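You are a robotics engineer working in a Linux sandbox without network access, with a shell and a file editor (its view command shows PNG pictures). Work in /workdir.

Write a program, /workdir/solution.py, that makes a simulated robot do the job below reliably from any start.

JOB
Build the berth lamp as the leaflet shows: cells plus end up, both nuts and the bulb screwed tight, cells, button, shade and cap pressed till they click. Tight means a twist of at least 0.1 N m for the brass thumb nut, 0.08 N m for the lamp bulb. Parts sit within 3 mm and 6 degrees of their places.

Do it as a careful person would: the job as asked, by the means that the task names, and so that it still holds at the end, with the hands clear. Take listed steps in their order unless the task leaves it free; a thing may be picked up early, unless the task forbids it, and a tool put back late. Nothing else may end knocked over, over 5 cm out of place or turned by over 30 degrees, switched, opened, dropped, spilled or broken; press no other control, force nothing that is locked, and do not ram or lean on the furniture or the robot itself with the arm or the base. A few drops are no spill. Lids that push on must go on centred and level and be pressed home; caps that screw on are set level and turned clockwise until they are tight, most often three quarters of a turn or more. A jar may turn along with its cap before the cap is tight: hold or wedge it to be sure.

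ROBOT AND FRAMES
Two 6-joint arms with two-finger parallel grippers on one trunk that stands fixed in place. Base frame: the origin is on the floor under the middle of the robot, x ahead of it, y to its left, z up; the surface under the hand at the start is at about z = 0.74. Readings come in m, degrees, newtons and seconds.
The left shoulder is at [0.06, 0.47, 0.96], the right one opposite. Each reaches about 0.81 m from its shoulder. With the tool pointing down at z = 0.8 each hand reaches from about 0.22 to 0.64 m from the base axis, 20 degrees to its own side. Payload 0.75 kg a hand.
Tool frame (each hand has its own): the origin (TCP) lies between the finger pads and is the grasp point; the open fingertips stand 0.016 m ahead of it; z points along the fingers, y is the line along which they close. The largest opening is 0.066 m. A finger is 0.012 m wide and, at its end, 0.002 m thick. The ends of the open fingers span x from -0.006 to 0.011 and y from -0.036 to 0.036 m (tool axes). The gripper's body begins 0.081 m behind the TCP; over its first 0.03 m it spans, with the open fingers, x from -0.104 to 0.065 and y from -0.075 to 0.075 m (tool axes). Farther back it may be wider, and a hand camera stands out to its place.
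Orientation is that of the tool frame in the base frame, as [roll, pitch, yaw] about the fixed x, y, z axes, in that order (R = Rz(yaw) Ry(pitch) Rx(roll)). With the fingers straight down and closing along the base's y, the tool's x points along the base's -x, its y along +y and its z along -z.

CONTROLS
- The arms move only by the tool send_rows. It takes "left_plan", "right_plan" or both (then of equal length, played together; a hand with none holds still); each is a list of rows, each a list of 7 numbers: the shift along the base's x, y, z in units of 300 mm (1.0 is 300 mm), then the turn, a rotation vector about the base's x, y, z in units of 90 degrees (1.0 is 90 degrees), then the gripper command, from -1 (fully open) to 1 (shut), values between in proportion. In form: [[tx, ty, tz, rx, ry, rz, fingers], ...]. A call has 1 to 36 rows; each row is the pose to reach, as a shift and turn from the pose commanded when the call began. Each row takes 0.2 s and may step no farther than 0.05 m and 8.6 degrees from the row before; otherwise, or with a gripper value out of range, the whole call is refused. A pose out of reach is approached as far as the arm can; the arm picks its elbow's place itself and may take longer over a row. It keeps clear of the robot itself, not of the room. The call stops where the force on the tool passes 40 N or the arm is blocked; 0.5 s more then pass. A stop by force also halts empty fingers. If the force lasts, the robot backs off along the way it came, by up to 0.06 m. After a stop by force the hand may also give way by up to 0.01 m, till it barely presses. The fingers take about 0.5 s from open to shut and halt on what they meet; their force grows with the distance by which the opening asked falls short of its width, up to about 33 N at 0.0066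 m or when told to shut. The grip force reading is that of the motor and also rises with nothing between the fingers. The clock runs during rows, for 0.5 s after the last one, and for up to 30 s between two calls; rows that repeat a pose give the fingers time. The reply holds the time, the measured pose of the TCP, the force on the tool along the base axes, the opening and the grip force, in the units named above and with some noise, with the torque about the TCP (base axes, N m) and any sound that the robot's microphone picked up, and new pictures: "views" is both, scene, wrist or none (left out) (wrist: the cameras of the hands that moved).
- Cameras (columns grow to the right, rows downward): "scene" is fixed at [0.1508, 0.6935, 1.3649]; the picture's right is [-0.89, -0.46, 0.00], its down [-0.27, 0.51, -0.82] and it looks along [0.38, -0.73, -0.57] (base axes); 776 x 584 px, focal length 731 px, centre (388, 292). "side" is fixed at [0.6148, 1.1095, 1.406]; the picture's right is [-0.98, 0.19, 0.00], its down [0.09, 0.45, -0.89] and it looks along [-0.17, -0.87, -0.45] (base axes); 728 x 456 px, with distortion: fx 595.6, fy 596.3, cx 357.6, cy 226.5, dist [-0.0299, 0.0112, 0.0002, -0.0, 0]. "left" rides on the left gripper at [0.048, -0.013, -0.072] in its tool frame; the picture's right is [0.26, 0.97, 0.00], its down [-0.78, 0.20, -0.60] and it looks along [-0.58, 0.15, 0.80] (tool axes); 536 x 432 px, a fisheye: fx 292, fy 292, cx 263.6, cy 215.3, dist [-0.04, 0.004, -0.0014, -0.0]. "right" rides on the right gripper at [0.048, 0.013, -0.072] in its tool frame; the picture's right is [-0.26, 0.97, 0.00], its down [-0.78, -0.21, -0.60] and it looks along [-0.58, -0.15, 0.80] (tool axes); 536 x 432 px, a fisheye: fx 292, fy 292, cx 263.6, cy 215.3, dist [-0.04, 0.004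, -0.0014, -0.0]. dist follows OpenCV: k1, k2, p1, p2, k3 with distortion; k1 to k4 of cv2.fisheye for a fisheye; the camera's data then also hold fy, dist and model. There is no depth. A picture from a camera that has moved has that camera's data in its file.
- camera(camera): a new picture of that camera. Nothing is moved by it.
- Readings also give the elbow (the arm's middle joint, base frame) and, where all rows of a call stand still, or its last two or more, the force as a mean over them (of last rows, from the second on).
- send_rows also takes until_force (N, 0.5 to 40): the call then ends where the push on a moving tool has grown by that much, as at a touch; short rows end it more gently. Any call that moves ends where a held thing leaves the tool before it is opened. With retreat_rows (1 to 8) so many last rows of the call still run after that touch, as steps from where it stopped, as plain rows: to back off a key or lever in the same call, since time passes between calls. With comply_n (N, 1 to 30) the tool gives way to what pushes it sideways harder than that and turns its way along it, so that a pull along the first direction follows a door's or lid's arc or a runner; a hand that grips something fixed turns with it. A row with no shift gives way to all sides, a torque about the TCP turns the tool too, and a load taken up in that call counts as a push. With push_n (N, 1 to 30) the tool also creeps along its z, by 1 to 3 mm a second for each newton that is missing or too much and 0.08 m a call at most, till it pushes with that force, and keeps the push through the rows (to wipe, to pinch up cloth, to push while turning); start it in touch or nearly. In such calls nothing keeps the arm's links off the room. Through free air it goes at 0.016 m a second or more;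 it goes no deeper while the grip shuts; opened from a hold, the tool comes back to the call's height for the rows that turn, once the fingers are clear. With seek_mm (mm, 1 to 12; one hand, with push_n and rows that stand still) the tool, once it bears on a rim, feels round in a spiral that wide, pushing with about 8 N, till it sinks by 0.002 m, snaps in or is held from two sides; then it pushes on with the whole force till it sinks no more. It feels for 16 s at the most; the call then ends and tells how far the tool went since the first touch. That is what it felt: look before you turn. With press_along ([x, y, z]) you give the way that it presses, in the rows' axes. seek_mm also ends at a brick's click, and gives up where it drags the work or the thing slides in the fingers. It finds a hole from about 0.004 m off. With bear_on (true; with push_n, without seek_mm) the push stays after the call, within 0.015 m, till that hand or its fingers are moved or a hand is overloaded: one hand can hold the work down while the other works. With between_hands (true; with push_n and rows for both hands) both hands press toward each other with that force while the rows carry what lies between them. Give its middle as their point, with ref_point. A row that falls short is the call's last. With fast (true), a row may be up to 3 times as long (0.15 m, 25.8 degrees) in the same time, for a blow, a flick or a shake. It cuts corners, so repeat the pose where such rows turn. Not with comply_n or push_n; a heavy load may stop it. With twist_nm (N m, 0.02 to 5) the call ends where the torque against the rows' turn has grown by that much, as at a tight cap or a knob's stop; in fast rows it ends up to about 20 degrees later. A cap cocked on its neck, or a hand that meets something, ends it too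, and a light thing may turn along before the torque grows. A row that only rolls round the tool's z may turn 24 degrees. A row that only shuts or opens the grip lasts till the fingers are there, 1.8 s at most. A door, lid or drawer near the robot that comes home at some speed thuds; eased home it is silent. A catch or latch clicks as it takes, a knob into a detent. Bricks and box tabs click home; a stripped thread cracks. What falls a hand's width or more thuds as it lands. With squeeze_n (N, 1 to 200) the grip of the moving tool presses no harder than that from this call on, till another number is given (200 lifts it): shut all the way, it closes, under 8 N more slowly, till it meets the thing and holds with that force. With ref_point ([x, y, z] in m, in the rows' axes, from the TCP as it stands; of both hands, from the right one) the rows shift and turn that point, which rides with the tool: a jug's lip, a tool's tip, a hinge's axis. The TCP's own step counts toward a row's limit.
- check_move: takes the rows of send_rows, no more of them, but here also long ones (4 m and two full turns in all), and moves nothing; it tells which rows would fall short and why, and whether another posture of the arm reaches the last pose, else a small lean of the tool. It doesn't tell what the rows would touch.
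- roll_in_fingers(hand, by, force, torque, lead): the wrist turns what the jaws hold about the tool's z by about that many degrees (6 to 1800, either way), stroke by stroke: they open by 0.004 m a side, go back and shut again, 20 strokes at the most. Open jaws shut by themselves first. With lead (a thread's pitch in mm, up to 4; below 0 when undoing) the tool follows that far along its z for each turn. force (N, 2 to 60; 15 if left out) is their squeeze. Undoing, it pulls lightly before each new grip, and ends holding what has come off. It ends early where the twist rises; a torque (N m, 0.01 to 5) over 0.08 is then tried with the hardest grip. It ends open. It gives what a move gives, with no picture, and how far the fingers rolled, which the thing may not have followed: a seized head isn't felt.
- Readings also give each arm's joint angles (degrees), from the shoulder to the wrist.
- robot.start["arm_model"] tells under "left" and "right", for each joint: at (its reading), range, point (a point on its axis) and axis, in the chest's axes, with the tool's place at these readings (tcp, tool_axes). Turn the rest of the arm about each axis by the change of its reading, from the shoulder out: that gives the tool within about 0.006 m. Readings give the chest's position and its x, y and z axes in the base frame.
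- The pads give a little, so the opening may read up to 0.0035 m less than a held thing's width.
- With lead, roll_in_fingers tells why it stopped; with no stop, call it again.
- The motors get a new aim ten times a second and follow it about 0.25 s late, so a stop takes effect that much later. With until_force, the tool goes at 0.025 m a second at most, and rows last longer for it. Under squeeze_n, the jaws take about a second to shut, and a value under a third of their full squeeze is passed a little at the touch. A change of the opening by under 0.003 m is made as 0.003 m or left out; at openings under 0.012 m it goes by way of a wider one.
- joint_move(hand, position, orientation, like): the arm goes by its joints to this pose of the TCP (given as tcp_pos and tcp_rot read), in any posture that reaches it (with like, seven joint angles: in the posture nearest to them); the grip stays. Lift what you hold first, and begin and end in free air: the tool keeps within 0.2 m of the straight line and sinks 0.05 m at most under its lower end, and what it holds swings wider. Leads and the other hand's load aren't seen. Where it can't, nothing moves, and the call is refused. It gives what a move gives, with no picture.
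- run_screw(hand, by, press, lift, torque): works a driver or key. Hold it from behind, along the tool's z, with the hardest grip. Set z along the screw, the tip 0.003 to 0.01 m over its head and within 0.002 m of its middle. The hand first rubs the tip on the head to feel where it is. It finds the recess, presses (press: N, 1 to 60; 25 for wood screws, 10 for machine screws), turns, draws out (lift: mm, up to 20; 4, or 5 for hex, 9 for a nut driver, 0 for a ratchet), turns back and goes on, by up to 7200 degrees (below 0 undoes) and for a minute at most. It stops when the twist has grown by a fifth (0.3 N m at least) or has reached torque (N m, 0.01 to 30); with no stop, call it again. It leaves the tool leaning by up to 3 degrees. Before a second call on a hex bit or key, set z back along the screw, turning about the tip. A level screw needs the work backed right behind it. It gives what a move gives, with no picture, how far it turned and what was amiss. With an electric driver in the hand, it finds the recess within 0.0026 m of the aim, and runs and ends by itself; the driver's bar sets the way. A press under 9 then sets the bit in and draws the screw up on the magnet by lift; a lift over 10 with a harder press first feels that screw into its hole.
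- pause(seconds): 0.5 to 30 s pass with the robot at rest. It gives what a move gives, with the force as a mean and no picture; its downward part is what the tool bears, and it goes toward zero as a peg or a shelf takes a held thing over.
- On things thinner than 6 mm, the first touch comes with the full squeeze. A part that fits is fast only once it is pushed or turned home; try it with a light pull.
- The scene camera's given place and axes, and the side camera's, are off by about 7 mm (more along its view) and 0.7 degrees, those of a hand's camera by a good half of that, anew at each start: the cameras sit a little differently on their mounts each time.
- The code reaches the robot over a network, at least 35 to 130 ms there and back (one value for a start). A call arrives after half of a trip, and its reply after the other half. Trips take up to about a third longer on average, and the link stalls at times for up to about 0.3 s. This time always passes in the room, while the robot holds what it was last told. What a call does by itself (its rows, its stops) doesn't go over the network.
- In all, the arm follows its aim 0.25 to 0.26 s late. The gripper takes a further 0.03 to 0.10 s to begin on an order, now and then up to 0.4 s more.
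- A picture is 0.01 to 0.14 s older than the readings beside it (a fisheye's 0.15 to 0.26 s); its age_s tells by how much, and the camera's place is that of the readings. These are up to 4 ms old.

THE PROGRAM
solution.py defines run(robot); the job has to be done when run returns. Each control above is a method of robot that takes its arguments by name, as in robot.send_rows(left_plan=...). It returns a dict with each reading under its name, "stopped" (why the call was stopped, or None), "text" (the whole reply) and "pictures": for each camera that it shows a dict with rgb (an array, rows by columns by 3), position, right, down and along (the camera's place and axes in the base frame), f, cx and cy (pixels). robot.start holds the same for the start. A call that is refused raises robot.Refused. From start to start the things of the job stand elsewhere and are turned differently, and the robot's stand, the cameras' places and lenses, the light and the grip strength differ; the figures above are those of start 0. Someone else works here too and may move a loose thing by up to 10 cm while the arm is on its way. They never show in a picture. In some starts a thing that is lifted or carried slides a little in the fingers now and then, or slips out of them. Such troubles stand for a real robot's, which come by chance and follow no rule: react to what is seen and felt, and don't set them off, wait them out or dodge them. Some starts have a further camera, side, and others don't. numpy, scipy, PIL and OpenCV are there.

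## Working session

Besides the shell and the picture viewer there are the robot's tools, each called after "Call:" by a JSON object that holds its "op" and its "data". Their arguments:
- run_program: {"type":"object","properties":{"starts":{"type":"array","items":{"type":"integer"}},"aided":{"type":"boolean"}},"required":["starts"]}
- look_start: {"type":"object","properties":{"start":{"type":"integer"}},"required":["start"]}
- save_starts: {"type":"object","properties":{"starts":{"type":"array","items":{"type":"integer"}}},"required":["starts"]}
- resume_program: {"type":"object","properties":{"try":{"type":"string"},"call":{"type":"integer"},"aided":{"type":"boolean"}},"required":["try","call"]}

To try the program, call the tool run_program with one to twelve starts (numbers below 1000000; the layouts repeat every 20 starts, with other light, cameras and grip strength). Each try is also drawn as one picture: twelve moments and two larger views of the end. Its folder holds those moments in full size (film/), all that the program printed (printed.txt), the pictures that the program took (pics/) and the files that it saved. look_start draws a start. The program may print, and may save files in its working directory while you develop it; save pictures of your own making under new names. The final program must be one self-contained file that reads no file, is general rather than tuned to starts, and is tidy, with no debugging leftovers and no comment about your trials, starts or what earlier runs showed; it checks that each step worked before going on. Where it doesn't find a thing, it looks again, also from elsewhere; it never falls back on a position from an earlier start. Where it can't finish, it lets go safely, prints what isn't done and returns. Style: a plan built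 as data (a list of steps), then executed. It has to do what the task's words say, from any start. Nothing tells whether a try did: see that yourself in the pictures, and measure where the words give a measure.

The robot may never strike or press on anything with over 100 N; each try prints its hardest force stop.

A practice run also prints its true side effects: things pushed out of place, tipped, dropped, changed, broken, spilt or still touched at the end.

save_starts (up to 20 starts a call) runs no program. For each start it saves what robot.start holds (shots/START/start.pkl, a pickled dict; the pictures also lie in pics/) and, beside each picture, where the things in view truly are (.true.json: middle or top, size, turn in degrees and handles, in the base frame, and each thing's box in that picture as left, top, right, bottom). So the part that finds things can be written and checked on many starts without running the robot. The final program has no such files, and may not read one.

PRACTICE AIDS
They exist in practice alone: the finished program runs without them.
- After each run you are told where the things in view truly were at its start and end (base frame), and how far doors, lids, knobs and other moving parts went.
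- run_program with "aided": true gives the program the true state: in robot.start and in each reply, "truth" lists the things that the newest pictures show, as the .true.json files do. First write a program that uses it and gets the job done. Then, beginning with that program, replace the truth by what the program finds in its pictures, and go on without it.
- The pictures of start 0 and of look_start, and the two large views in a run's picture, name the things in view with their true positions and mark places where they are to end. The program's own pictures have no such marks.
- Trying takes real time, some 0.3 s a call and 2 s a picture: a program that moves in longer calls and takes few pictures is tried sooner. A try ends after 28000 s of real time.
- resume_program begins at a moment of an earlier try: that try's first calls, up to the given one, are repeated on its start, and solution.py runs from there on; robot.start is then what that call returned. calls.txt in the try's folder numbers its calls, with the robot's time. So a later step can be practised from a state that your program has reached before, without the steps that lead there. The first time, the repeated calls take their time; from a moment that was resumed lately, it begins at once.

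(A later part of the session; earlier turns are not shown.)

View /workdir/out/m.png

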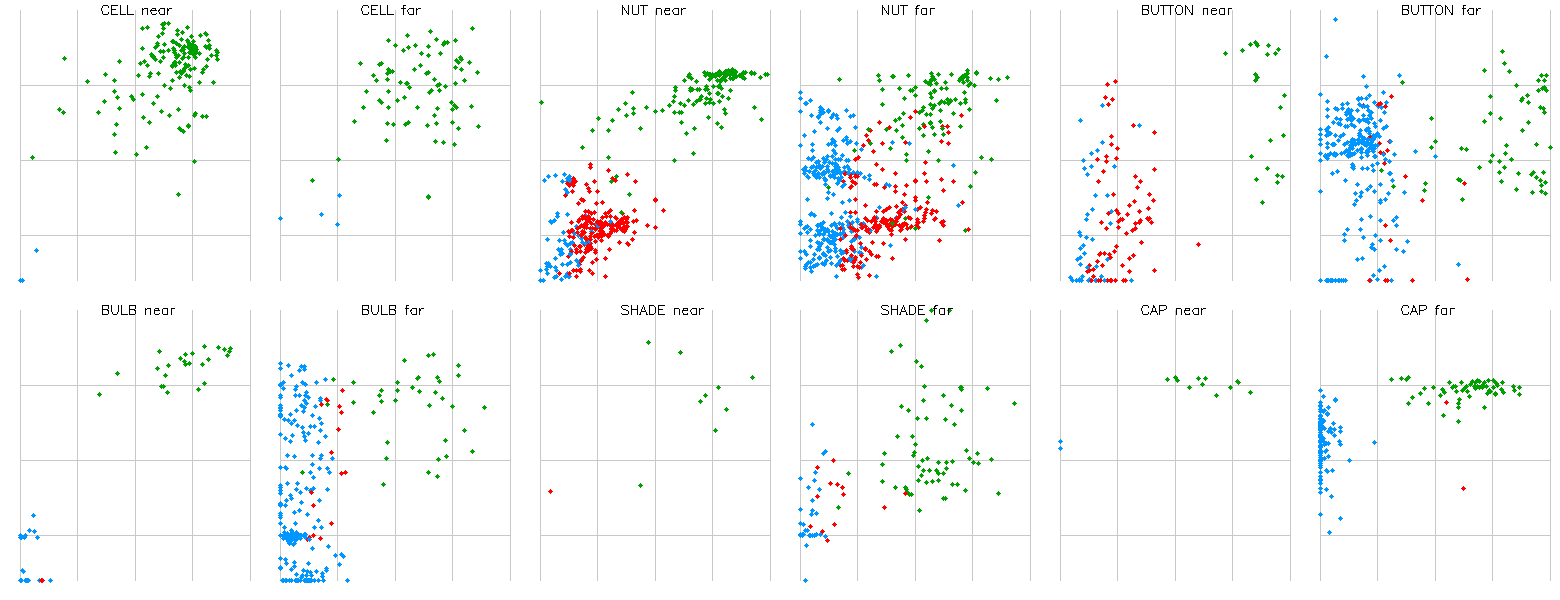

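```bash
cd /workdir; ls; wc -l src/*; cat tools/build.sh; cat tools/ed.py
```

```text
exp
old
out
pics
runs
shots
solution.py
src
start0
tools
   350 src/a_geom.py
   106 src/b_models.py
   279 src/c_view.py
   369 src/d_arm.py
   345 src/e_bench.py
   206 src/f_plan.py
   226 src/g_skills.py
   257 src/h_main.py
    23 src/palette.py
   175 src/z_dev.py
  2336 total
#!/bin/bash
# build.sh            -> final program ; build.sh dev [exp.py] -> with the dev harness
cd /workdir
F="src/a_geom.py src/b_models.py src/palette.py src/c_view.py src/d_arm.py src/e_bench.py $(ls src/[f-y]_*.py 2>/dev/null)"
if [ "$1" = dev ]; then cat $F src/z_dev.py $2 > solution.py; else cat $F > solution.py; fi
python -c "import ast;ast.parse(open('solution.py').read())"
import glob
def path(f): return glob.glob('/workdir/src/%s*.py'%f)[0]
def sub(f,a,b,c=1):
    f=path(f); s=open(f).read(); assert a in s,(f,a); open(f,'w').write(s.replace(a,b,c))
def between(f,a,b,new):
    """replaces from the start of a up to (not including) b"""
    f=path(f); s=open(f).read(); i=s.index(a); j=s.index(b,i) if b else len(s); open(f,'w').write(s[:i]+new+s[j:])
```

```bash
cd /workdir; cat src/a*.py src/b*.py src/palette*.py
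```

```text
"""Builds the berth lamp with two arms, guided by pictures and by touch.

Every part has a solid model. Fitting the models' edges to the pictures tells where the
parts are, and also where the hands truly are, which the motors report only roughly.
"""
import copy
import functools
import itertools

import cv2
import numpy as np
from scipy.linalg import block_diag
from scipy.spatial import ConvexHull
from scipy.spatial.transform import Rotation

MM = 0.001
DEG = np.pi / 180
EX, EY, EZ = np.eye(3)


# ---------------------------------------------------------------- poses

def unit(v):
    v = np.asarray(v, float)
    return v / (np.linalg.norm(v, axis=-1, keepdims=True) + 1e-12)


def norm(v):
    return float(np.linalg.norm(v))


def turn(vector):
    return cv2.Rodrigues(np.asarray(vector, float))[0]


def turn_vector(matrix):
    sine = (matrix - matrix.T)[[2, 0, 1], [1, 2, 0]] / 2
    cosine = (np.trace(matrix) - 1) / 2
    if cosine < -0.9:
        return Rotation.from_matrix(matrix).as_rotvec()
    return sine * (np.arctan2(norm(sine), cosine) / (norm(sine) + 1e-30))


def turn_onto(a, b):
    """The least turn that takes direction a to direction b."""
    a, b = unit(a), unit(b)
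    axis = np.cross(a, b)
    if norm(axis) < 1e-9 and a @ b < 0:
        axis = 1e-9 * unit(np.cross(a, EX if abs(a[0]) < 0.9 else EY))
    return turn(axis / max(norm(axis), 1e-15) * np.arctan2(norm(axis), a @ b))


def angle_between(a, b):
    return float(np.arccos(np.clip(unit(a) @ unit(b), -1, 1)))


def wrap(angle):
    return (angle + np.pi) % (2 * np.pi) - np.pi


def heading(angle):
    return np.array([np.cos(angle), np.sin(angle), 0.0])


def azimuth(v):
    return float(np.arctan2(v[1], v[0]))


def about(axis, angles):
    """Turns about a coordinate axis (0, 1 or 2) by each of these angles."""
    i, j = (axis + 1) % 3, (axis + 2) % 3
    R = np.zeros(np.shape(angles) + (3, 3))
    R[..., axis, axis] = 1
    R[..., i, i] = R[..., j, j] = np.cos(angles)
    R[..., j, i] = np.sin(angles)
    R[..., i, j] = -np.sin(angles)
    return R


def pose(position=(0, 0, 0), rotation=np.eye(3)):
    T = np.zeros(np.broadcast_shapes(np.shape(position)[:-1], rotation.shape[:-2]) + (4, 4))
    T[..., :3, :3], T[..., :3, 3], T[..., 3, 3] = rotation, position, 1
    return T


def inverse(T):
    return np.linalg.inv(T)


def apply(T, points):
    return np.asarray(points, float) @ T[:3, :3].T + T[:3, 3]


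def shifted(T, by):
    return pose(T[..., :3, 3] + by, T[..., :3, :3])


def nudged(T, step):
    """T after a shift and a turn about its own origin, both in the parent's axes."""
    T = np.array(T)
    T[..., :3, :3] = turn(step[3:]) @ T[..., :3, :3]
    T[..., :3, 3] += step[:3]
    return T


def difference(A, B):
    """The step that nudges B into A."""
    return np.r_[A[:3, 3] - B[:3, 3], turn_vector(A[:3, :3] @ B[:3, :3].T)]


def spread(shift, angle, axes=np.eye(3)):
    """A pose's covariance from its scatter in mm and degrees (one number, or one for each of the axes)."""
    root = block_diag(axes * shift * MM, axes * angle * DEG)
    return root @ root.T


def hinged(covariance, lever):
    """The covariance of a pose whose origin lies by lever from the point that this covariance is for."""
    carry = np.eye(6)
    carry[:3, 3:] = np.cross(np.eye(3), lever).T
    return carry @ covariance @ carry.T


# ---------------------------------------------------------------- solids

GREY, MAT, WOOD, BLUE, GREEN, WHITE, CREAM, BRASS, DARK, STEEL, HOLE, ANY = range(12)


def slab_span(origin, direction, low, high):
    d = np.where(np.abs(direction) < 1e-12, 1e-12, direction)
    a, b = (low - origin) / d, (high - origin) / d
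    return np.minimum(a, b), np.maximum(a, b)


class Solid:
    def moved(self, by):
        twin = copy.copy(self)
        twin.at, twin.centre, twin.bores = self.at + by, self.centre + by, [bore.moved(by) for bore in self.bores]
        return twin


class Lathe(Solid):
    """A convex solid of revolution about z; profile: (radius, z) in mm, from below."""

    def __init__(self, profile, colour, at=(0, 0), bores=()):
        self.profile = np.array(profile, float) * MM
        self.at = np.array([at[0], at[1], 0.0]) * MM
        self.colour, self.bores = colour, bores
        radii, heights = self.profile.T
        self.slopes = np.diff(radii) / np.diff(heights)
        self.centre = self.at + EZ * (heights[0] + heights[-1]) / 2
        self.reach = float(np.hypot(radii, heights - self.centre[2]).max())

    def span(self, origin, rays):
        """Where rays enter and leave the solid, and the normal where they enter."""
        o = origin - self.at
        near, far = np.full(len(rays), np.inf), np.full(len(rays), -np.inf)
        normal = np.zeros((len(rays), 3))
        flat, across = (rays[:, :2] ** 2).sum(1), rays[:, :2] @ o[:2]
        for (r0, z0), (_, z1), k in zip(self.profile, self.profile[1:], self.slopes):
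            s0, s1 = slab_span(o[2], rays[:, 2], z0, z1)
            r, rate = r0 + k * (o[2] - z0), k * rays[:, 2]
            a, b, c = flat - rate ** 2, across - r * rate, o[:2] @ o[:2] - r * r
            a = np.where(np.abs(a) < 1e-12, 1e-12, a)
            root = b * b - a * c
            t0, t1 = (-b - np.sqrt(np.abs(root))) / a, (-b + np.sqrt(np.abs(root))) / a
            t0 = np.where((a < 0) & (rate < 0), -np.inf, t0)
            t1 = np.where((a < 0) & (rate > 0), np.inf, t1)
            enter, leave = np.maximum(t0, s0), np.minimum(t1, s1)
            hit = (enter < leave) & (root > 0)
            first = hit & (enter < near)
            near[first], far[hit] = enter[first], np.maximum(far, leave)[hit]
            side = unit(np.c_[unit(o[:2] + rays[first, :2] * enter[first, None]), np.full(first.sum(), -k)])
            normal[first] = np.where((t0 > s0)[first, None], side, -np.sign(rays[first, 2:]) * EZ)
        return near, far, normal

    def distance(self, points):
        """How far points lie outside the solid, at the least."""
        r, z = np.hypot(*(points - self.at)[:, :2].T), points[:, 2] - self.at[2]
        sides = [(r - r0 - k * (z - z0)) / np.hypot(1, k) for (r0, z0), k in zip(self.profile, self.slopes)]
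        return np.max([self.profile[0, 1] - z, z - self.profile[-1, 1], *sides], 0)

    def skin(self, spacing):
        radii, heights = self.profile.T
        levels = np.linspace(heights[0], heights[-1], int(np.ptp(heights) / spacing) + 2)
        return np.vstack([self.circle(np.interp(z, heights, radii), z, spacing)[0] for z in levels])

    def circle(self, r, z, spacing):
        count = int(np.clip(2 * np.pi * r / spacing, 12, 90))
        angles = (np.arange(count) + 0.5) * 2 * np.pi / count
        out = np.c_[np.cos(angles), np.sin(angles), np.zeros(count)]
        return self.at + r * out + z * EZ, np.cross(EZ, out), out

    def edges(self, eye, spacing):
        """Points and tangents of the outline and of the sharp edges, as seen from eye."""
        found = []
        last = len(self.profile) - 1
        for i in range(last + 1):
            points, tangents, out = self.circle(*self.profile[i], spacing)
            below = -EZ if i == 0 else out - self.slopes[i - 1] * EZ
            above = EZ if i == last else out - self.slopes[i] * EZ
            found.append((points, tangents, np.any([((eye - points) * n).sum(1) > 0 for n in (below, above)], 0)))
        o = eye - self.at
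        for (r0, z0), (r1, z1), k in zip(self.profile, self.profile[1:], self.slopes):
            cosine = (r0 + k * (o[2] - z0)) / (np.hypot(o[0], o[1]) + 1e-9)
            for sign in (-1, 1):
                out = heading(azimuth(o) + sign * np.arccos(np.clip(cosine, -1, 1)))
                found.append(line_points(self.at + r0 * out + z0 * EZ, self.at + r1 * out + z1 * EZ,
                                         spacing, abs(cosine) < 1))
        return found


def line_points(a, b, spacing, keep):
    count = int(np.clip(round(norm(b - a) / spacing), 1, 70))
    points = a + (b - a) * ((np.arange(count) + 0.5) / count)[:, None]
    return points, np.tile(unit(b - a), (count, 1)), np.full(count, keep)


class Hull(Solid):
    """A convex solid with flat faces; corners in mm."""

    def __init__(self, corners, colour, bores=()):
        self.corners = np.array(corners, float) * MM
        self.colour, self.bores, self.at = colour, bores, np.zeros(3)
        hull = ConvexHull(self.corners)
        self.planes = np.unique(hull.equations.round(7), axis=0)
        self.centre = (self.corners.min(0) + self.corners.max(0)) / 2
        self.reach = float(np.linalg.norm(self.corners - self.centre, axis=1).max())
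        self.triangles, lines = self.corners[hull.simplices], {}
        for i, (face, others) in enumerate(zip(hull.simplices, hull.neighbors)):
            for k, j in enumerate(others):
                normals = hull.equations[[i, j], :3]
                if normals[0] @ normals[1] < 0.9995:
                    lines[tuple(sorted(np.delete(face, k)))] = normals
        self.lines = sorted(lines.items())

    def span(self, origin, rays):
        rate = rays @ self.planes[:, :3].T
        rate[np.abs(rate) < 1e-12] = 1e-12
        t = -(self.planes[:, :3] @ (origin - self.at) + self.planes[:, 3]) / rate
        entries = np.where(rate < 0, t, -np.inf)
        near, far = entries.max(1), np.where(rate > 0, t, np.inf).min(1)
        return np.where(near < far, near, np.inf), far, self.planes[entries.argmax(1), :3]

    def distance(self, points):
        return ((points - self.at) @ self.planes[:, :3].T + self.planes[:, 3]).max(1)

    def skin(self, spacing):
        random, found = np.random.default_rng(0), [self.corners]
        found += [line_points(*self.corners[list(ends)], spacing, True)[0] for ends, _ in self.lines]
        for a, b, c in self.triangles:
            found.append(random.dirichlet([2, 2, 2], int(norm(np.cross(b - a, c - a)) / 2 / spacing ** 2)) @ [a, b, c])
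        return np.vstack(found) + self.at

    def edges(self, eye, spacing):
        corners = self.corners + self.at
        return [line_points(corners[i], corners[j], spacing, (normals @ (eye - corners[i]) > 0).any())
                for (i, j), normals in self.lines]


def rod(radius, low, high, colour, at=(0, 0), bores=()):
    return Lathe([(radius, low), (radius, high)], colour, at, bores)


def prism(outline, low, high, colour, bores=()):
    return Hull([(x, y, z) for x, y in outline for z in (low, high)], colour, bores)


def block(length, width, low, high, colour, at=(0, 0), bores=()):
    outline = [(at[0] + a * length / 2, at[1] + b * width / 2) for a in (-1, 1) for b in (-1, 1)]
    return prism(outline, low, high, colour, bores)


def solid_edges(solids, eye, spacing):
    """Points, tangents, a may-be-seen flag and the solid's id along all edges of these solids."""
    found = []
    for solid in solids:
        edges = solid.edges(eye, spacing)
        for bore in solid.bores:
            edges += [(*bore.circle(*end, spacing)[:2], True) for end in bore.profile[[0, -1]]]
        found += [(p, t, np.broadcast_to(keep, len(p)), np.full(len(p), id(solid))) for p, t, keep in edges]
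    return [np.concatenate(column) for column in zip(*found)]


def cast(bodies, eye, rays):
    """What rays from eye meet first: range, colour, upward part of the normal, body's index, solid's id."""
    depth, colour, upward = np.full(len(rays), np.inf), np.full(len(rays), ANY), np.zeros(len(rays))
    owner, which = np.full(len(rays), -1), np.zeros(len(rays), np.int64)
    for number, body in enumerate(bodies):
        origin, local = apply(inverse(body.pose), eye), rays @ body.pose[:3, :3]
        for solid in body.solids:
            towards = solid.centre - origin
            along = local @ towards
            index = np.flatnonzero((towards @ towards - along ** 2 < solid.reach ** 2) & (along > -solid.reach))
            if not len(index):
                continue
            near, far, normal = solid.span(origin, local[index])
            shade, up = np.full(len(index), solid.colour), normal @ body.pose[2, :3]
            for bore in solid.bores:
                enter, leave, _ = bore.span(origin, local[index])
                inside = np.isfinite(near) & (enter <= near + 1e-6) & (leave > near)
                near = np.where(inside, np.where(leave < far - 1e-6, leave, np.inf), near)
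                shade[inside], up[inside] = bore.colour, 0
            first = (near > 0) & (near < depth[index])
            index = index[first]
            depth[index], colour[index], upward[index] = near[first], shade[first], up[first]
            owner[index], which[index] = number, id(solid)
    return depth, colour, upward, owner, which


class Body:
    """Solids at a pose. A body that has a carrier moves with it, and its seat is its pose on that."""

    def __init__(self, solids, at):
        self.solids, self.seat, self.carrier = solids, at, None

    @property
    def pose(self):
        return self.carrier.pose @ self.seat if self.carrier else self.seat

    @pose.setter
    def pose(self, T):
        self.seat = inverse(self.carrier.pose) @ T if self.carrier else T

    def ride_on(self, carrier):
        T, self.carrier = self.pose, carrier
        self.pose = T

    def moves_with(self, other):
        return self is other or bool(self.carrier) and self.carrier.moves_with(other)

    @property
    def place(self):
        return self.pose[:3, 3]

    def distance(self, points, limit):
        """How far points lie from the body, as far as that is under limit."""
        local, least = apply(inverse(self.pose), points), np.full(len(points), limit)
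        for solid in self.solids:
            near = np.flatnonzero(((local - solid.centre) ** 2).sum(1) < (solid.reach + limit) ** 2)
            if len(near):
                distance = solid.distance(local[near])
                for bore in solid.bores:
                    distance = np.maximum(distance, bore.profile[0, 0] - np.hypot(*(local[near] - bore.at)[:, :2].T))
                least[near] = np.minimum(least[near], distance)
        return least


def skin(solids, spacing):
    return np.vstack([solid.skin(spacing) for solid in solids])


# ---------------------------------------------------------------- models (mm)

TABLE_Z, BOARD_Z = 0.740, 0.752
TABLE = [block(640, 1100, -30, -12, MAT, (-180, 0)), *[block(110, 290, -30, -12, MAT, (195, y)) for y in (-405, 405)]]
RACK_HOLES = [(-80, 124), (-80, 160), (-80, 196)]
RING = (-80, -125)
BOARD_SIZE = np.array([0.25, 0.6])
BOARD_MODEL = [block(250, 600, -12, -0.4, WOOD), block(238.8, 589, -1, 0, GREY),
               block(26, 100, 0, 14, WOOD, RACK_HOLES[1], [rod(7.6, 3, 14, WOOD, hole) for hole in RACK_HOLES]),
               rod(15, 0, 13.5, WOOD, RING, [rod(7.5, 1, 13.5, WOOD, RING)])]

WELLS = [(26, 0), (0, 0), (-26, 0)]
POSTS = [(0, 40), (0, -40)]
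PIN = (-77, 0)
FOOT_MODEL = [Lathe([(59, 0), (61.8, 2.5), (61.8, 16.8), (60.8, 18)], BLUE),
        rod(60.8, 18, 23.2, BLUE, bores=[rod(56.7, 18.05, 23.2, BLUE)]), rod(56.71, 17, 18.06, BLUE),
        block(36.5, 35, 0, 15.8, BLUE, (-73.25, 0)), rod(2.1, 15.8, 28, DARK, PIN),
        block(72, 20, 18, 26.2, DARK, bores=[rod(7.15, 18.2, 26.2, HOLE, well) for well in WELLS]),
        *[rod(4.66, 18, 58.8, BRASS, post) for post in POSTS], *[rod(2.5, 58.8, 72.8, BRASS, post) for post in POSTS]]

PLATE_MODEL = [prism([(a * x, b * y) for x, y in ((12, 48), (38, 12)) for a in (-1, 1) for b in (-1, 1)], 0, 2.8, GREEN,
               [rod(3.1, 0, 2.8, HOLE, post) for post in POSTS]),
         rod(10.45, 2.8, 16.9, WHITE, bores=[rod(7.1, 4, 16.9, HOLE)])]
CELL_MODEL = [rod(6.95, 0, 0.5, STEEL), rod(6.95, 0.5, 37.6, GREEN), rod(6.95, 37.6, 48.4, WHITE), rod(2.7, 48.4, 50.2, STEEL)]
NUT_MODEL = [rod(7.2, 0, 3.6, BRASS, bores=[rod(2.7, 0, 3.6, HOLE)]),
             Lathe([(7.9, 3.6), (8.9, 4), (8.9, 21.7), (8.1, 24)], BRASS, bores=[rod(2.7, 3.6, 24, HOLE)])]
BULB_MODEL = [rod(6.75, 0, 15.4, STEEL),
              Lathe([(7.1, 15.4), (12.5, 21.5), (12.5, 45.1), (10.4, 49.9), (8.8, 52.6)], CREAM)]
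BUTTON_MODEL = [Lathe([(9.9, 0), (9.9, 14.7), (9.2, 16)], DARK)]
SHADE_MODEL = [Lathe([(56, 0), (56, 81.5), (50.3, 95.6), (36.6, 105.7), (21, 110)], WHITE),
         rod(21, 110, 126, WHITE, bores=[rod(17.8, 111, 126, HOLE)])]
CAP_MODEL = [Lathe([(24.9, 0), (24.9, 15.2), (15, 19), (1, 21)], BLUE)]


def finger(sign):
    """A finger with its inner edge at y = 0: the wedge, and the knuckle that hides things from the camera."""
    wedge = [(-1.3, 0.08, 16.3), (8.8, 0.08, 16.3), (-1.3, 1.43, 16.3), (8.8, 1.43, 16.3),
             (15.4, 3.44, -18.7), (15.4, 18.3, -18.7), (-26.2, 6.9, -54.7), (-26.2, 16, -54.7)]
    side = [(15, -17), (22, -21), (29, -27), (33, -37), (31, -47), (27, -81), (-24, -81), (-24, -55)]
    knuckle = [(x, y, z) for x, z in side for y in (0.096 * (16 - max(z, -55)), 27)]
    return [Hull([(x, sign * y, z) for x, y, z in corners], colour)
            for corners, colour in ((wedge, DARK), (knuckle, ANY))]


TIP = np.array([3.5, 0, 16.3]) * MM
FINGERS = {sign: finger(sign) for sign in (1, -1)}


def fingers(gap):
    return [solid.moved(sign * gap / 2 * EY) for sign in FINGERS for solid in FINGERS[sign]]


PALM = [block(50, 150, -110, -81, ANY), block(70, 76, -215, -110, ANY),
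        Hull([(x, y, z) for x, z in ((25, -95), (40, -72), (58, -72), (65, -85), (50, -110)) for y in (-26, 26)], ANY),
        Hull([(x, y, z) for x, z in ((-25, -110), (-62, -79), (-104, -95), (-96, -125), (-55, -135))
              for y in (-22, 22)], ANY)]

PLATFORM = [block(400, 1400, 0, 835, ANY)]
SURROUNDINGS = [Hull([(x, y, z) for x, z in ((160, -12), (335, 255), (400, -12)) for y in (-310, 310)], ANY),
                Hull([(x, y, z) for x, y0, z in ((5, 420, -12), (70, 385, -12), (230, 385, -12), (60, 440, 135),
                                                 (200, 440, 135)) for y in (y0, 600)], ANY),
                block(160, 200, -12, 70, ANY, (100, -510))]


class Kind:
    """A sort of part: its model, the material that gives it away, and how strongly that does so as a rule.

    A round part looks the same when turned about its axis; one that tumbles may lie on its side or its top.
    It is gripped across its width, at one of the heights and with the fingertips one of the depths beyond (mm).
    It is pressed with shut fingers on its very top, unless top gives another height and the opening there.
    """

    def __init__(self, name, solids, colour, vivid, width=0, heights=(), depths=(), top=(), is_round=True, tumbles=False):
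        self.name, self.solids, self.colour, self.vivid = name, solids, colour, vivid
        self.width, self.heights, self.depths = width * MM, np.array(heights) * MM, np.array(depths) * MM
        self.is_round, self.tumbles = is_round, tumbles
        self.skin = skin(solids, max(solid.reach for solid in solids) / 4)
        self.height = self.skin[:, 2].max()
        self.top = np.array(top) * MM if top else (self.height, 0)
        self.middle = EZ * (self.skin[:, 2].min() + self.height) / 2
        self.reach = np.linalg.norm(self.skin - self.middle, axis=1).max()

    def attitudes(self, count):
        """The ways in which it may rest, at count headings."""
        headings = about(2, np.arange(count) * 2 * np.pi / count)
        upright = [np.eye(3)] if self.is_round else list(headings)
        return upright + ([about(1, np.pi), *(headings @ about(1, np.pi / 2))] if self.tumbles else [])

    def resting(self, attitude, x, y, floor):
        """Its pose with its middle above x, y and its lowest point on a floor."""
        offset = attitude @ self.middle
        return pose([x - offset[0], y - offset[1], floor - (self.skin @ attitude[2]).min()], attitude)


BOARD = Kind('parts board', BOARD_MODEL, GREY, 2.0, is_round=False)
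FOOT = Kind('lamp foot', FOOT_MODEL, BLUE, 2.0, 20.8, is_round=False)
PLATE = Kind('contact plate', PLATE_MODEL, GREEN, 1.9, 20.9, [11], [5, 3], is_round=False)
CAP = Kind('shade cap', CAP_MODEL, BLUE, 2.2, 49.8, [9], [5, 3])
SHADE = Kind('lamp shade', SHADE_MODEL, WHITE, 0.8, 42, [120], [5], top=(109, 50))
BULB = Kind('lamp bulb', BULB_MODEL, CREAM, 1.8, 25, [36], [8, 5], tumbles=True)
CELL = Kind('cell', CELL_MODEL, GREEN, 1.5, 13.9, [42, 34, 25], [7, 4.5, 3], tumbles=True)
BUTTON = Kind('button', BUTTON_MODEL, DARK, 1.5, 19.4, [10], [5, 3], tumbles=True)
NUT = Kind('thumb nut', NUT_MODEL, BRASS, 2.1, 17.6, [16, 12], [7, 4], tumbles=True)
STOCK = [FOOT, PLATE, CAP, SHADE, BULB, CELL, CELL, CELL, BUTTON, NUT, NUT]

MAT_TO_GREY = np.array([0.64, 0.79, 0.62])
# Each material's shades: the middle and the scatter of its colour features.
PALETTE = [
    (GREY, (0.00, 0.00, -0.70), (0.040, 0.050, 0.20)), (GREY, (0.00, 0.00, -0.32), (0.031, 0.039, 0.24)),
    (GREY, (0.00, 0.00, 0.06), (0.031, 0.039, 0.24)), (MAT, (-0.15, -0.21, -1.00), (0.040, 0.045, 0.20)),
    (MAT, (-0.17, -0.22, -0.53), (0.031, 0.039, 0.24)), (MAT, (-0.19, -0.22, -0.16), (0.031, 0.039, 0.24)),
    (WOOD, (0.17, -0.55, -1.10), (0.060, 0.120, 0.24)), (WOOD, (0.23, -0.51, -0.54), (0.070, 0.150, 0.27)),
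    (WOOD, (0.25, -0.45, 0.13), (0.035, 0.047, 0.24)), (WOOD, (0.21, -0.36, 0.17), (0.034, 0.057, 0.24)),
    (BLUE, (-0.29, 0.37, -0.98), (0.090, 0.090, 0.24)), (BLUE, (-0.43, 0.49, -0.43), (0.140, 0.090, 0.27)),
    (BLUE, (-0.33, 0.44, 0.23), (0.075, 0.055, 0.24)), (BLUE, (-0.46, 0.53, 0.26), (0.057, 0.042, 0.24)),
    (BLUE, (-0.19, 0.31, 0.41), (0.030, 0.030, 0.15)), (GREEN, (-0.79, -0.62, -0.78), (0.120, 0.050, 0.26)),
    (GREEN, (-0.24, -0.57, -0.73), (0.100, 0.090, 0.20)), (GREEN, (-0.28, -0.24, 0.25), (0.035, 0.030, 0.17)),
    (GREEN, (-0.55, -0.45, -0.25), (0.160, 0.090, 0.32)), (GREEN, (-0.92, -0.56, -0.08), (0.070, 0.045, 0.24)),
    (GREEN, (-0.77, -0.50, -0.15), (0.073, 0.039, 0.24)), (WHITE, (-0.05, -0.17, -0.19), (0.076, 0.041, 0.24)),
    (WHITE, (0.04, -0.08, 0.16), (0.031, 0.039, 0.24)), (WHITE, (0.03, -0.04, 0.57), (0.031, 0.039, 0.24)),
    (CREAM, (0.05, -0.23, -0.02), (0.031, 0.044, 0.39)), (CREAM, (0.05, -0.16, 0.53), (0.031, 0.039, 0.24)),
    (BRASS, (-0.20, -0.11, -0.85), (0.135, 0.161, 0.24)), (BRASS, (0.08, -0.52, -0.67), (0.073, 0.271, 0.27)),
    (BRASS, (0.21, -0.70, -0.11), (0.063, 0.217, 0.47)), (BRASS, (0.12, -0.40, 0.60), (0.050, 0.120, 0.20)),
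    (DARK, (-0.01, -0.11, -1.63), (0.083, 0.102, 0.48)), (DARK, (0.01, -0.04, -1.00), (0.035, 0.045, 0.20)),
    (DARK, (0.02, -0.01, -0.60), (0.030, 0.035, 0.13)), (DARK, (-0.24, -0.24, -1.65), (0.050, 0.060, 0.20)),
    (STEEL, (0.01, -0.15, -0.70), (0.065, 0.050, 0.30)), (STEEL, (0.04, -0.09, -0.05), (0.031, 0.050, 0.30)),
    (HOLE, (0.05, -0.20, -1.70), (0.150, 0.200, 0.45))]
```

```bash
cd /workdir; cat src/c*.py
```

```text
# ---------------------------------------------------------------- pictures

def colour_features(rgb):
    """Red and blue against green, and brightness against the board's grey, all as logarithms."""
    logs = np.log(np.maximum(rgb, 0) + 0.06)
    return np.stack([logs[..., 0] - logs[..., 1], logs[..., 2] - logs[..., 1], logs.max(-1)], -1)


def palette_table():
    """How well each of 64 by 64 by 64 white-balanced colours suits each material, and then its absence (0 to 1)."""
    levels = (np.arange(64, dtype=np.float32) / 44) ** 2
    features = colour_features(np.stack(np.meshgrid(levels, levels, levels, indexing='ij'), -1).reshape(-1, 3))
    odds = np.zeros((ANY + 1, len(features)), np.float32)
    for colour, middle, scatter in PALETTE:
        away = (((features - np.float32(middle)) / np.float32(scatter)) ** 2).sum(1)
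        np.maximum(odds[colour], 1 / (1 + (away / 7) ** 3), out=odds[colour])
    odds[ANY] = 1
    return np.vstack([odds, 1 - odds])


ODDS, ALL_BUT = palette_table(), ANY + 1


class View:
    """One picture with its lens and the camera's pose."""

    def __init__(self, picture, grey=None):
        self.rgb = np.asarray(picture['rgb'], np.float32)
        self.size = np.array(self.rgb.shape[1::-1])
        self.focal = np.array([picture['f'], picture.get('fy', picture['f'])])
        self.middle = np.array([picture['cx'], picture['cy']])
        self.fisheye = picture.get('model') == 'fisheye'
        self.bend = np.asarray(picture.get('dist', [0, 0]), float)[:4 if self.fisheye else 2]
        axes = np.array([picture['right'], picture['down'], picture['along']]).T
        self.pose = pose(picture['position'], Rotation.from_matrix(axes).as_matrix())
        self.riders = []
        self.balance(np.array([1, 1.03, 1]) * (135 if self.fisheye else 112) if grey is None else grey)

    def balance(self, grey):
        self.grey = np.asarray(grey, np.float32)
        self.image = cv2.GaussianBlur(self.rgb, (0, 0), 0.6) / self.grey
        levels = np.minimum(np.sqrt(self.image) * 44 + 0.5, 63).astype(np.int32)
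        self.codes = levels[..., 0] << 12 | levels[..., 1] << 6 | levels[..., 2]

    def grid(self, pitch):
        pixels = np.mgrid[pitch // 2:self.size[0]:pitch, pitch // 2:self.size[1]:pitch].reshape(2, -1).T
        return pixels[self.shows(pixels)]

    def rebalance(self, bodies):
        """Sets the white balance by where the board's top and the table should show."""
        pixels = self.grid(14)
        colours = self.cast(bodies, pixels)[1]
        greys = self.rgb[pixels[:, 1], pixels[:, 0]] / np.where((colours == MAT)[:, None], MAT_TO_GREY, 1) + 1
        away = np.abs(colour_features(greys / self.grey) * [1, 1, 0.25]).max(1)
        usable = np.isin(colours, (GREY, MAT)) & (away < 0.15)
        if usable.sum() > 20:
            greys = greys[usable]
            self.balance(np.median(greys / greys[:, 1:2], 0) * np.median(greys[:, 1]))

    @property
    def eye(self):
        return self.pose[:3, 3]

    def stretch(self, r):
        return 1 + sum(k * r ** (2 * i + 2) for i, k in enumerate(self.bend))

    def project(self, points):
        local = apply(inverse(self.pose), points)
        off = np.hypot(local[..., 0], local[..., 1]) + 1e-12
        angle = np.minimum(np.arctan2(off, local[..., 2]), 1.4 if self.fisheye else 1.0)
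        r = angle if self.fisheye else np.tan(angle)
        return local[..., :2] * (r * self.stretch(r) / off)[..., None] * self.focal + self.middle

    def rays(self, pixels):
        flat = (np.asarray(pixels, float) - self.middle) / self.focal
        r = seen = np.linalg.norm(flat, axis=-1, keepdims=True) + 1e-12
        for _ in range(6):
            r = seen / self.stretch(r)
        angle = r if self.fisheye else np.arctan(r)
        return np.concatenate([flat / seen * np.sin(angle), np.cos(angle)], -1) @ self.pose[:3, :3].T

    def on_level(self, pixels, z):
        """Where the rays of these pixels pass the height z."""
        rays = self.rays(pixels)
        return self.eye + rays * ((z - self.eye[2]) / np.minimum(rays[..., 2:], -1e-3))

    def shows(self, pixels, margin=3):
        inside = ((pixels >= margin) & (pixels <= self.size - 1 - margin)).all(-1)
        if self.fisheye:
            inside &= np.linalg.norm(pixels - self.middle, axis=-1) < 1.05 * self.focal[0] - margin
        return inside

    def suits(self, pixels, colours):
        """How well the picture suits these materials at these pixels."""
        x, y = (np.clip(np.rint(pixels[..., k]), 0, self.size[k] - 1).astype(int) for k in (0, 1))
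        return ODDS[colours, self.codes[y, x]]

    def cast(self, bodies, pixels):
        riders = [Body(rider.solids, self.pose @ rider.pose) for rider in self.riders]
        return cast(list(bodies) + riders, self.eye, self.rays(pixels))


class Outline:
    """The edges of some bodies that a view should show, and the materials on their two sides."""

    SIDE = 1.3

    def __init__(self, view, bodies, others=(), spacing=6.0):
        self.view, self.bodies = view, bodies
        found = []
        for number, body in enumerate(bodies):
            eye = apply(inverse(body.pose), view.eye)
            nearest = max(min(norm(s.centre - eye) for s in body.solids), 0.05)
            p, t, keep, solid = solid_edges(body.solids, eye, max(spacing * nearest / view.focal[0], 1.2 * MM))
            found.append((apply(body.pose, p[keep]), t[keep] @ body.pose[:3, :3].T, np.full(keep.sum(), number),
                          solid[keep]))
        points, tangents, owner, solid = (np.concatenate(column) for column in zip(*found))
        pixels = view.project(points)
        along = view.project(points + 1e-4 * tangents) - pixels
        keep = view.shows(pixels, 4)
        points, pixels, owner, solid = points[keep], pixels[keep], owner[keep], solid[keep]
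        normals = unit(along[keep]) @ np.array([[0, 1], [-1, 0]])
        distance = np.linalg.norm(points - view.eye, axis=1)
        sides = np.concatenate([pixels - self.SIDE * normals, pixels + self.SIDE * normals])
        depth, colour, upward, met, which = (a.reshape(2, -1) for a in view.cast([*bodies, *others], sides))
        behind = depth > distance - 1.5 * MM - 4 * distance / view.focal[0]
        own = (which == solid) & (met == owner)
        seen = own.any(0) & (own | behind).all(0) & behind.any(0) & ~((colour == ANY) & (met >= 0)).any(0)
        colour = np.where(met < 0, ALL_BUT + colour[::-1], colour)
        rise = np.where(colour[0] == colour[1], np.round(upward[1] - upward[0]), 0)
        keep = seen & ((colour[0] != colour[1]) | (rise != 0))
        self.owner, self.normals = owner[keep], normals[keep]
        self.colours, self.rise = colour[:, keep], np.sign(rise[keep])
        self.local = points[keep]
        for number, body in enumerate(bodies):
            self.local[self.owner == number] = apply(inverse(body.pose), self.local[self.owner == number])

    def keep(self, index):
        self.owner, self.normals, self.rise = self.owner[index], self.normals[index], self.rise[index]
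        self.local, self.colours = self.local[index], self.colours[:, index]

    def points(self):
        poses = np.array([body.pose for body in self.bodies])[self.owner]
        return np.einsum('nij,nj->ni', poses[:, :3, :3], self.local) + poses[:, :3, 3]

    def linearise(self, movers):
        """The edge pixels, and how they move (x, y by 6 numbers a mover) as the movers are nudged."""
        points = self.points()
        pixels = self.view.project(points)
        slope = np.stack([self.view.project(points + 1e-5 * axis) - pixels for axis in np.eye(3)], -1) / 1e-5
        rates = np.zeros((len(points), 2, 6 * len(movers)))
        for k, mover in enumerate(movers):
            share = -np.ones(len(points)) if mover is self.view else np.array(
                [body.moves_with(mover) for body in self.bodies], float)[self.owner]
            lever = (points - mover.pose[:3, 3])[:, None]
            rates[:, :, 6 * k:6 * k + 6] = share[:, None, None] * np.concatenate([slope, np.cross(lever, slope)], -1)
        return pixels, rates

    def agreement(self, pixels, side):
        """How well the materials beside these pixels suit the edges."""
        before = self.view.suits(pixels - side * self.normals, self.colours[0])
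        return before * self.view.suits(pixels + side * self.normals, self.colours[1])

    def search(self, pixels, reach, lenience=0.0):
        """Looks across each edge for the step between its materials: its offset and a trust in it.

        A step between other colours gets the share lenience of the trust.
        """
        steps = np.arange(-reach - 2, reach + 2.01, 0.5)
        line = (pixels + steps[:, None, None] * self.normals).astype(np.float32)
        rgb = cv2.remap(self.view.image, line[..., 0], line[..., 1], cv2.INTER_LINEAR, borderMode=cv2.BORDER_REPLICATE)
        change = rgb[5:-3] - rgb[3:-5]
        slope = np.linalg.norm(change, axis=-1)
        contrast = slope / (0.15 + rgb[4:-4].max(-1))
        suits = self.view.suits(line[:-8], self.colours[0]) * self.view.suits(line[8:], self.colours[1])
        suits = np.maximum(suits, lenience) * (change.sum(-1) * self.rise >= 0)
        peak = (slope >= np.roll(slope, 1, 0)) & (slope >= np.roll(slope, -1, 0))
        peak[[0, -1]] = False
        trust = peak * suits * contrast ** 2 / (contrast ** 2 + 0.06 ** 2)
        best = (trust * np.sqrt(contrast) / (1 + (steps[4:-4, None] / reach) ** 2)).argmax(0)
        best, column = np.clip(best, 1, len(slope) - 2), np.arange(len(pixels))
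        a, b, c = (slope[best + k, column] for k in (-1, 0, 1))
        fine = np.clip(0.5 * (a - c) / np.minimum(a - 2 * b + c, -1e-6), -0.5, 0.5)
        return steps[4:-4][best] + 0.5 * fine, trust[best, column]


class Fit:
    """Nudges cameras and bodies till the bodies' edges lie on the pictures' edges.

    free maps each view or body that may move to the covariance of its pose.
    """

    EDGE_NOISE = 1.2

    def __init__(self, views, bodies, free, others=(), spacing=6.0):
        self.views, self.bodies, self.others, self.spacing = views, bodies, others, spacing
        self.movers = list(free)
        self.first = [mover.pose.copy() for mover in self.movers]
        self.prior = np.zeros((6 * len(free),) * 2)
        for k, covariance in enumerate(free.values()):
            self.prior[6 * k:6 * k + 6, 6 * k:6 * k + 6] = covariance + 1e-12 * np.eye(6)
        self.evidence = np.zeros_like(self.prior)
        self.hits, self.edges = np.zeros(len(bodies)), np.zeros(len(bodies))

    def outlines(self):
        outlines = [Outline(view, self.bodies, self.others, self.spacing) for view in self.views]
        return [outline for outline in outlines if len(outline.owner)]

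    def offset(self):
        return np.concatenate([difference(m.pose, T) for m, T in zip(self.movers, self.first)])

    def nudge(self, step):
        for k, mover in enumerate(self.movers):
            mover.pose = nudged(mover.pose, step[6 * k:6 * k + 6])

    def move_to(self, poses):
        for mover, T in zip(self.movers, poses):
            mover.pose = T

    def undo(self):
        self.move_to(self.first)

    def roughly(self, draws=700, rounds=5):
        """Draws poses from the prior, and again around the best ones, by the materials alone."""
        random = np.random.default_rng(1)
        samples = []
        for outline in self.outlines():
            outline.keep(random.permutation(np.flatnonzero(outline.rise == 0))[:250])
            samples.append((outline, *outline.linearise(self.movers)))
        if not sum(len(pixels) for _, pixels, _ in samples):
            return self
        root = np.linalg.cholesky(self.prior)
        elite = np.zeros((1, len(root)))
        for k in range(rounds):
            width = 1.2 * 0.5 ** k
            trials = elite[random.integers(len(elite), size=draws)] + width * random.normal(size=(draws, len(root)))
            trials = np.vstack([elite, trials])
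            score = -0.3 * (trials ** 2).sum(1)
            for outline, pixels, rates in samples:
                moved = pixels + np.einsum('nij,mj->mni', rates @ root, trials, optimize=True)
                score += sum(outline.agreement(moved, side).sum(1) for side in (2, 2 + 8 * width / 1.2))
            elite = trials[np.argsort(-score)[:12]]
        self.nudge(root @ elite[0])
        return self

    def finely(self, reaches=(8, 5, 3, 2), lenience=0.0):
        for k, reach in enumerate(reaches):
            if k % 2 == 0 or k == len(reaches) - 1:
                outlines = self.outlines()
            found = []
            for outline in outlines:
                pixels, rates = outline.linearise(self.movers)
                found.append((np.einsum('ni,nij->nj', outline.normals, rates),
                              *outline.search(pixels, reach, lenience), outline.owner))
            if not found:
                return self
            rows, offsets, trust, owner = map(np.concatenate, zip(*found))
            step, information = np.zeros(len(self.prior)), np.linalg.inv(self.prior)
            for scale in np.geomspace(reach, max(0.22 * reach, 0.5), 6):
                weight = trust / (1 + ((offsets - rows @ step) / scale) ** 2) ** 2
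                self.evidence = (rows.T * weight) @ rows / self.EDGE_NOISE ** 2
                pull = (rows.T * weight) @ offsets / self.EDGE_NOISE ** 2 - information @ self.offset()
                step = np.linalg.solve(self.evidence + information, pull)
            self.nudge(step)
        good = (trust > 0.25) & (np.abs(offsets - rows @ step) < 1.0)
        self.hits = np.bincount(owner, good, len(self.bodies))
        self.edges = np.bincount(owner, minlength=len(self.bodies))
        return self

    @property
    def share(self):
        """The share of the edges that the pictures confirm."""
        return self.hits.sum() / max(self.edges.sum(), 10)

    def covariance(self, mover):
        k = 6 * self.movers.index(mover)
        return np.linalg.inv(self.evidence + np.linalg.inv(self.prior))[k:k + 6, k:k + 6]
```

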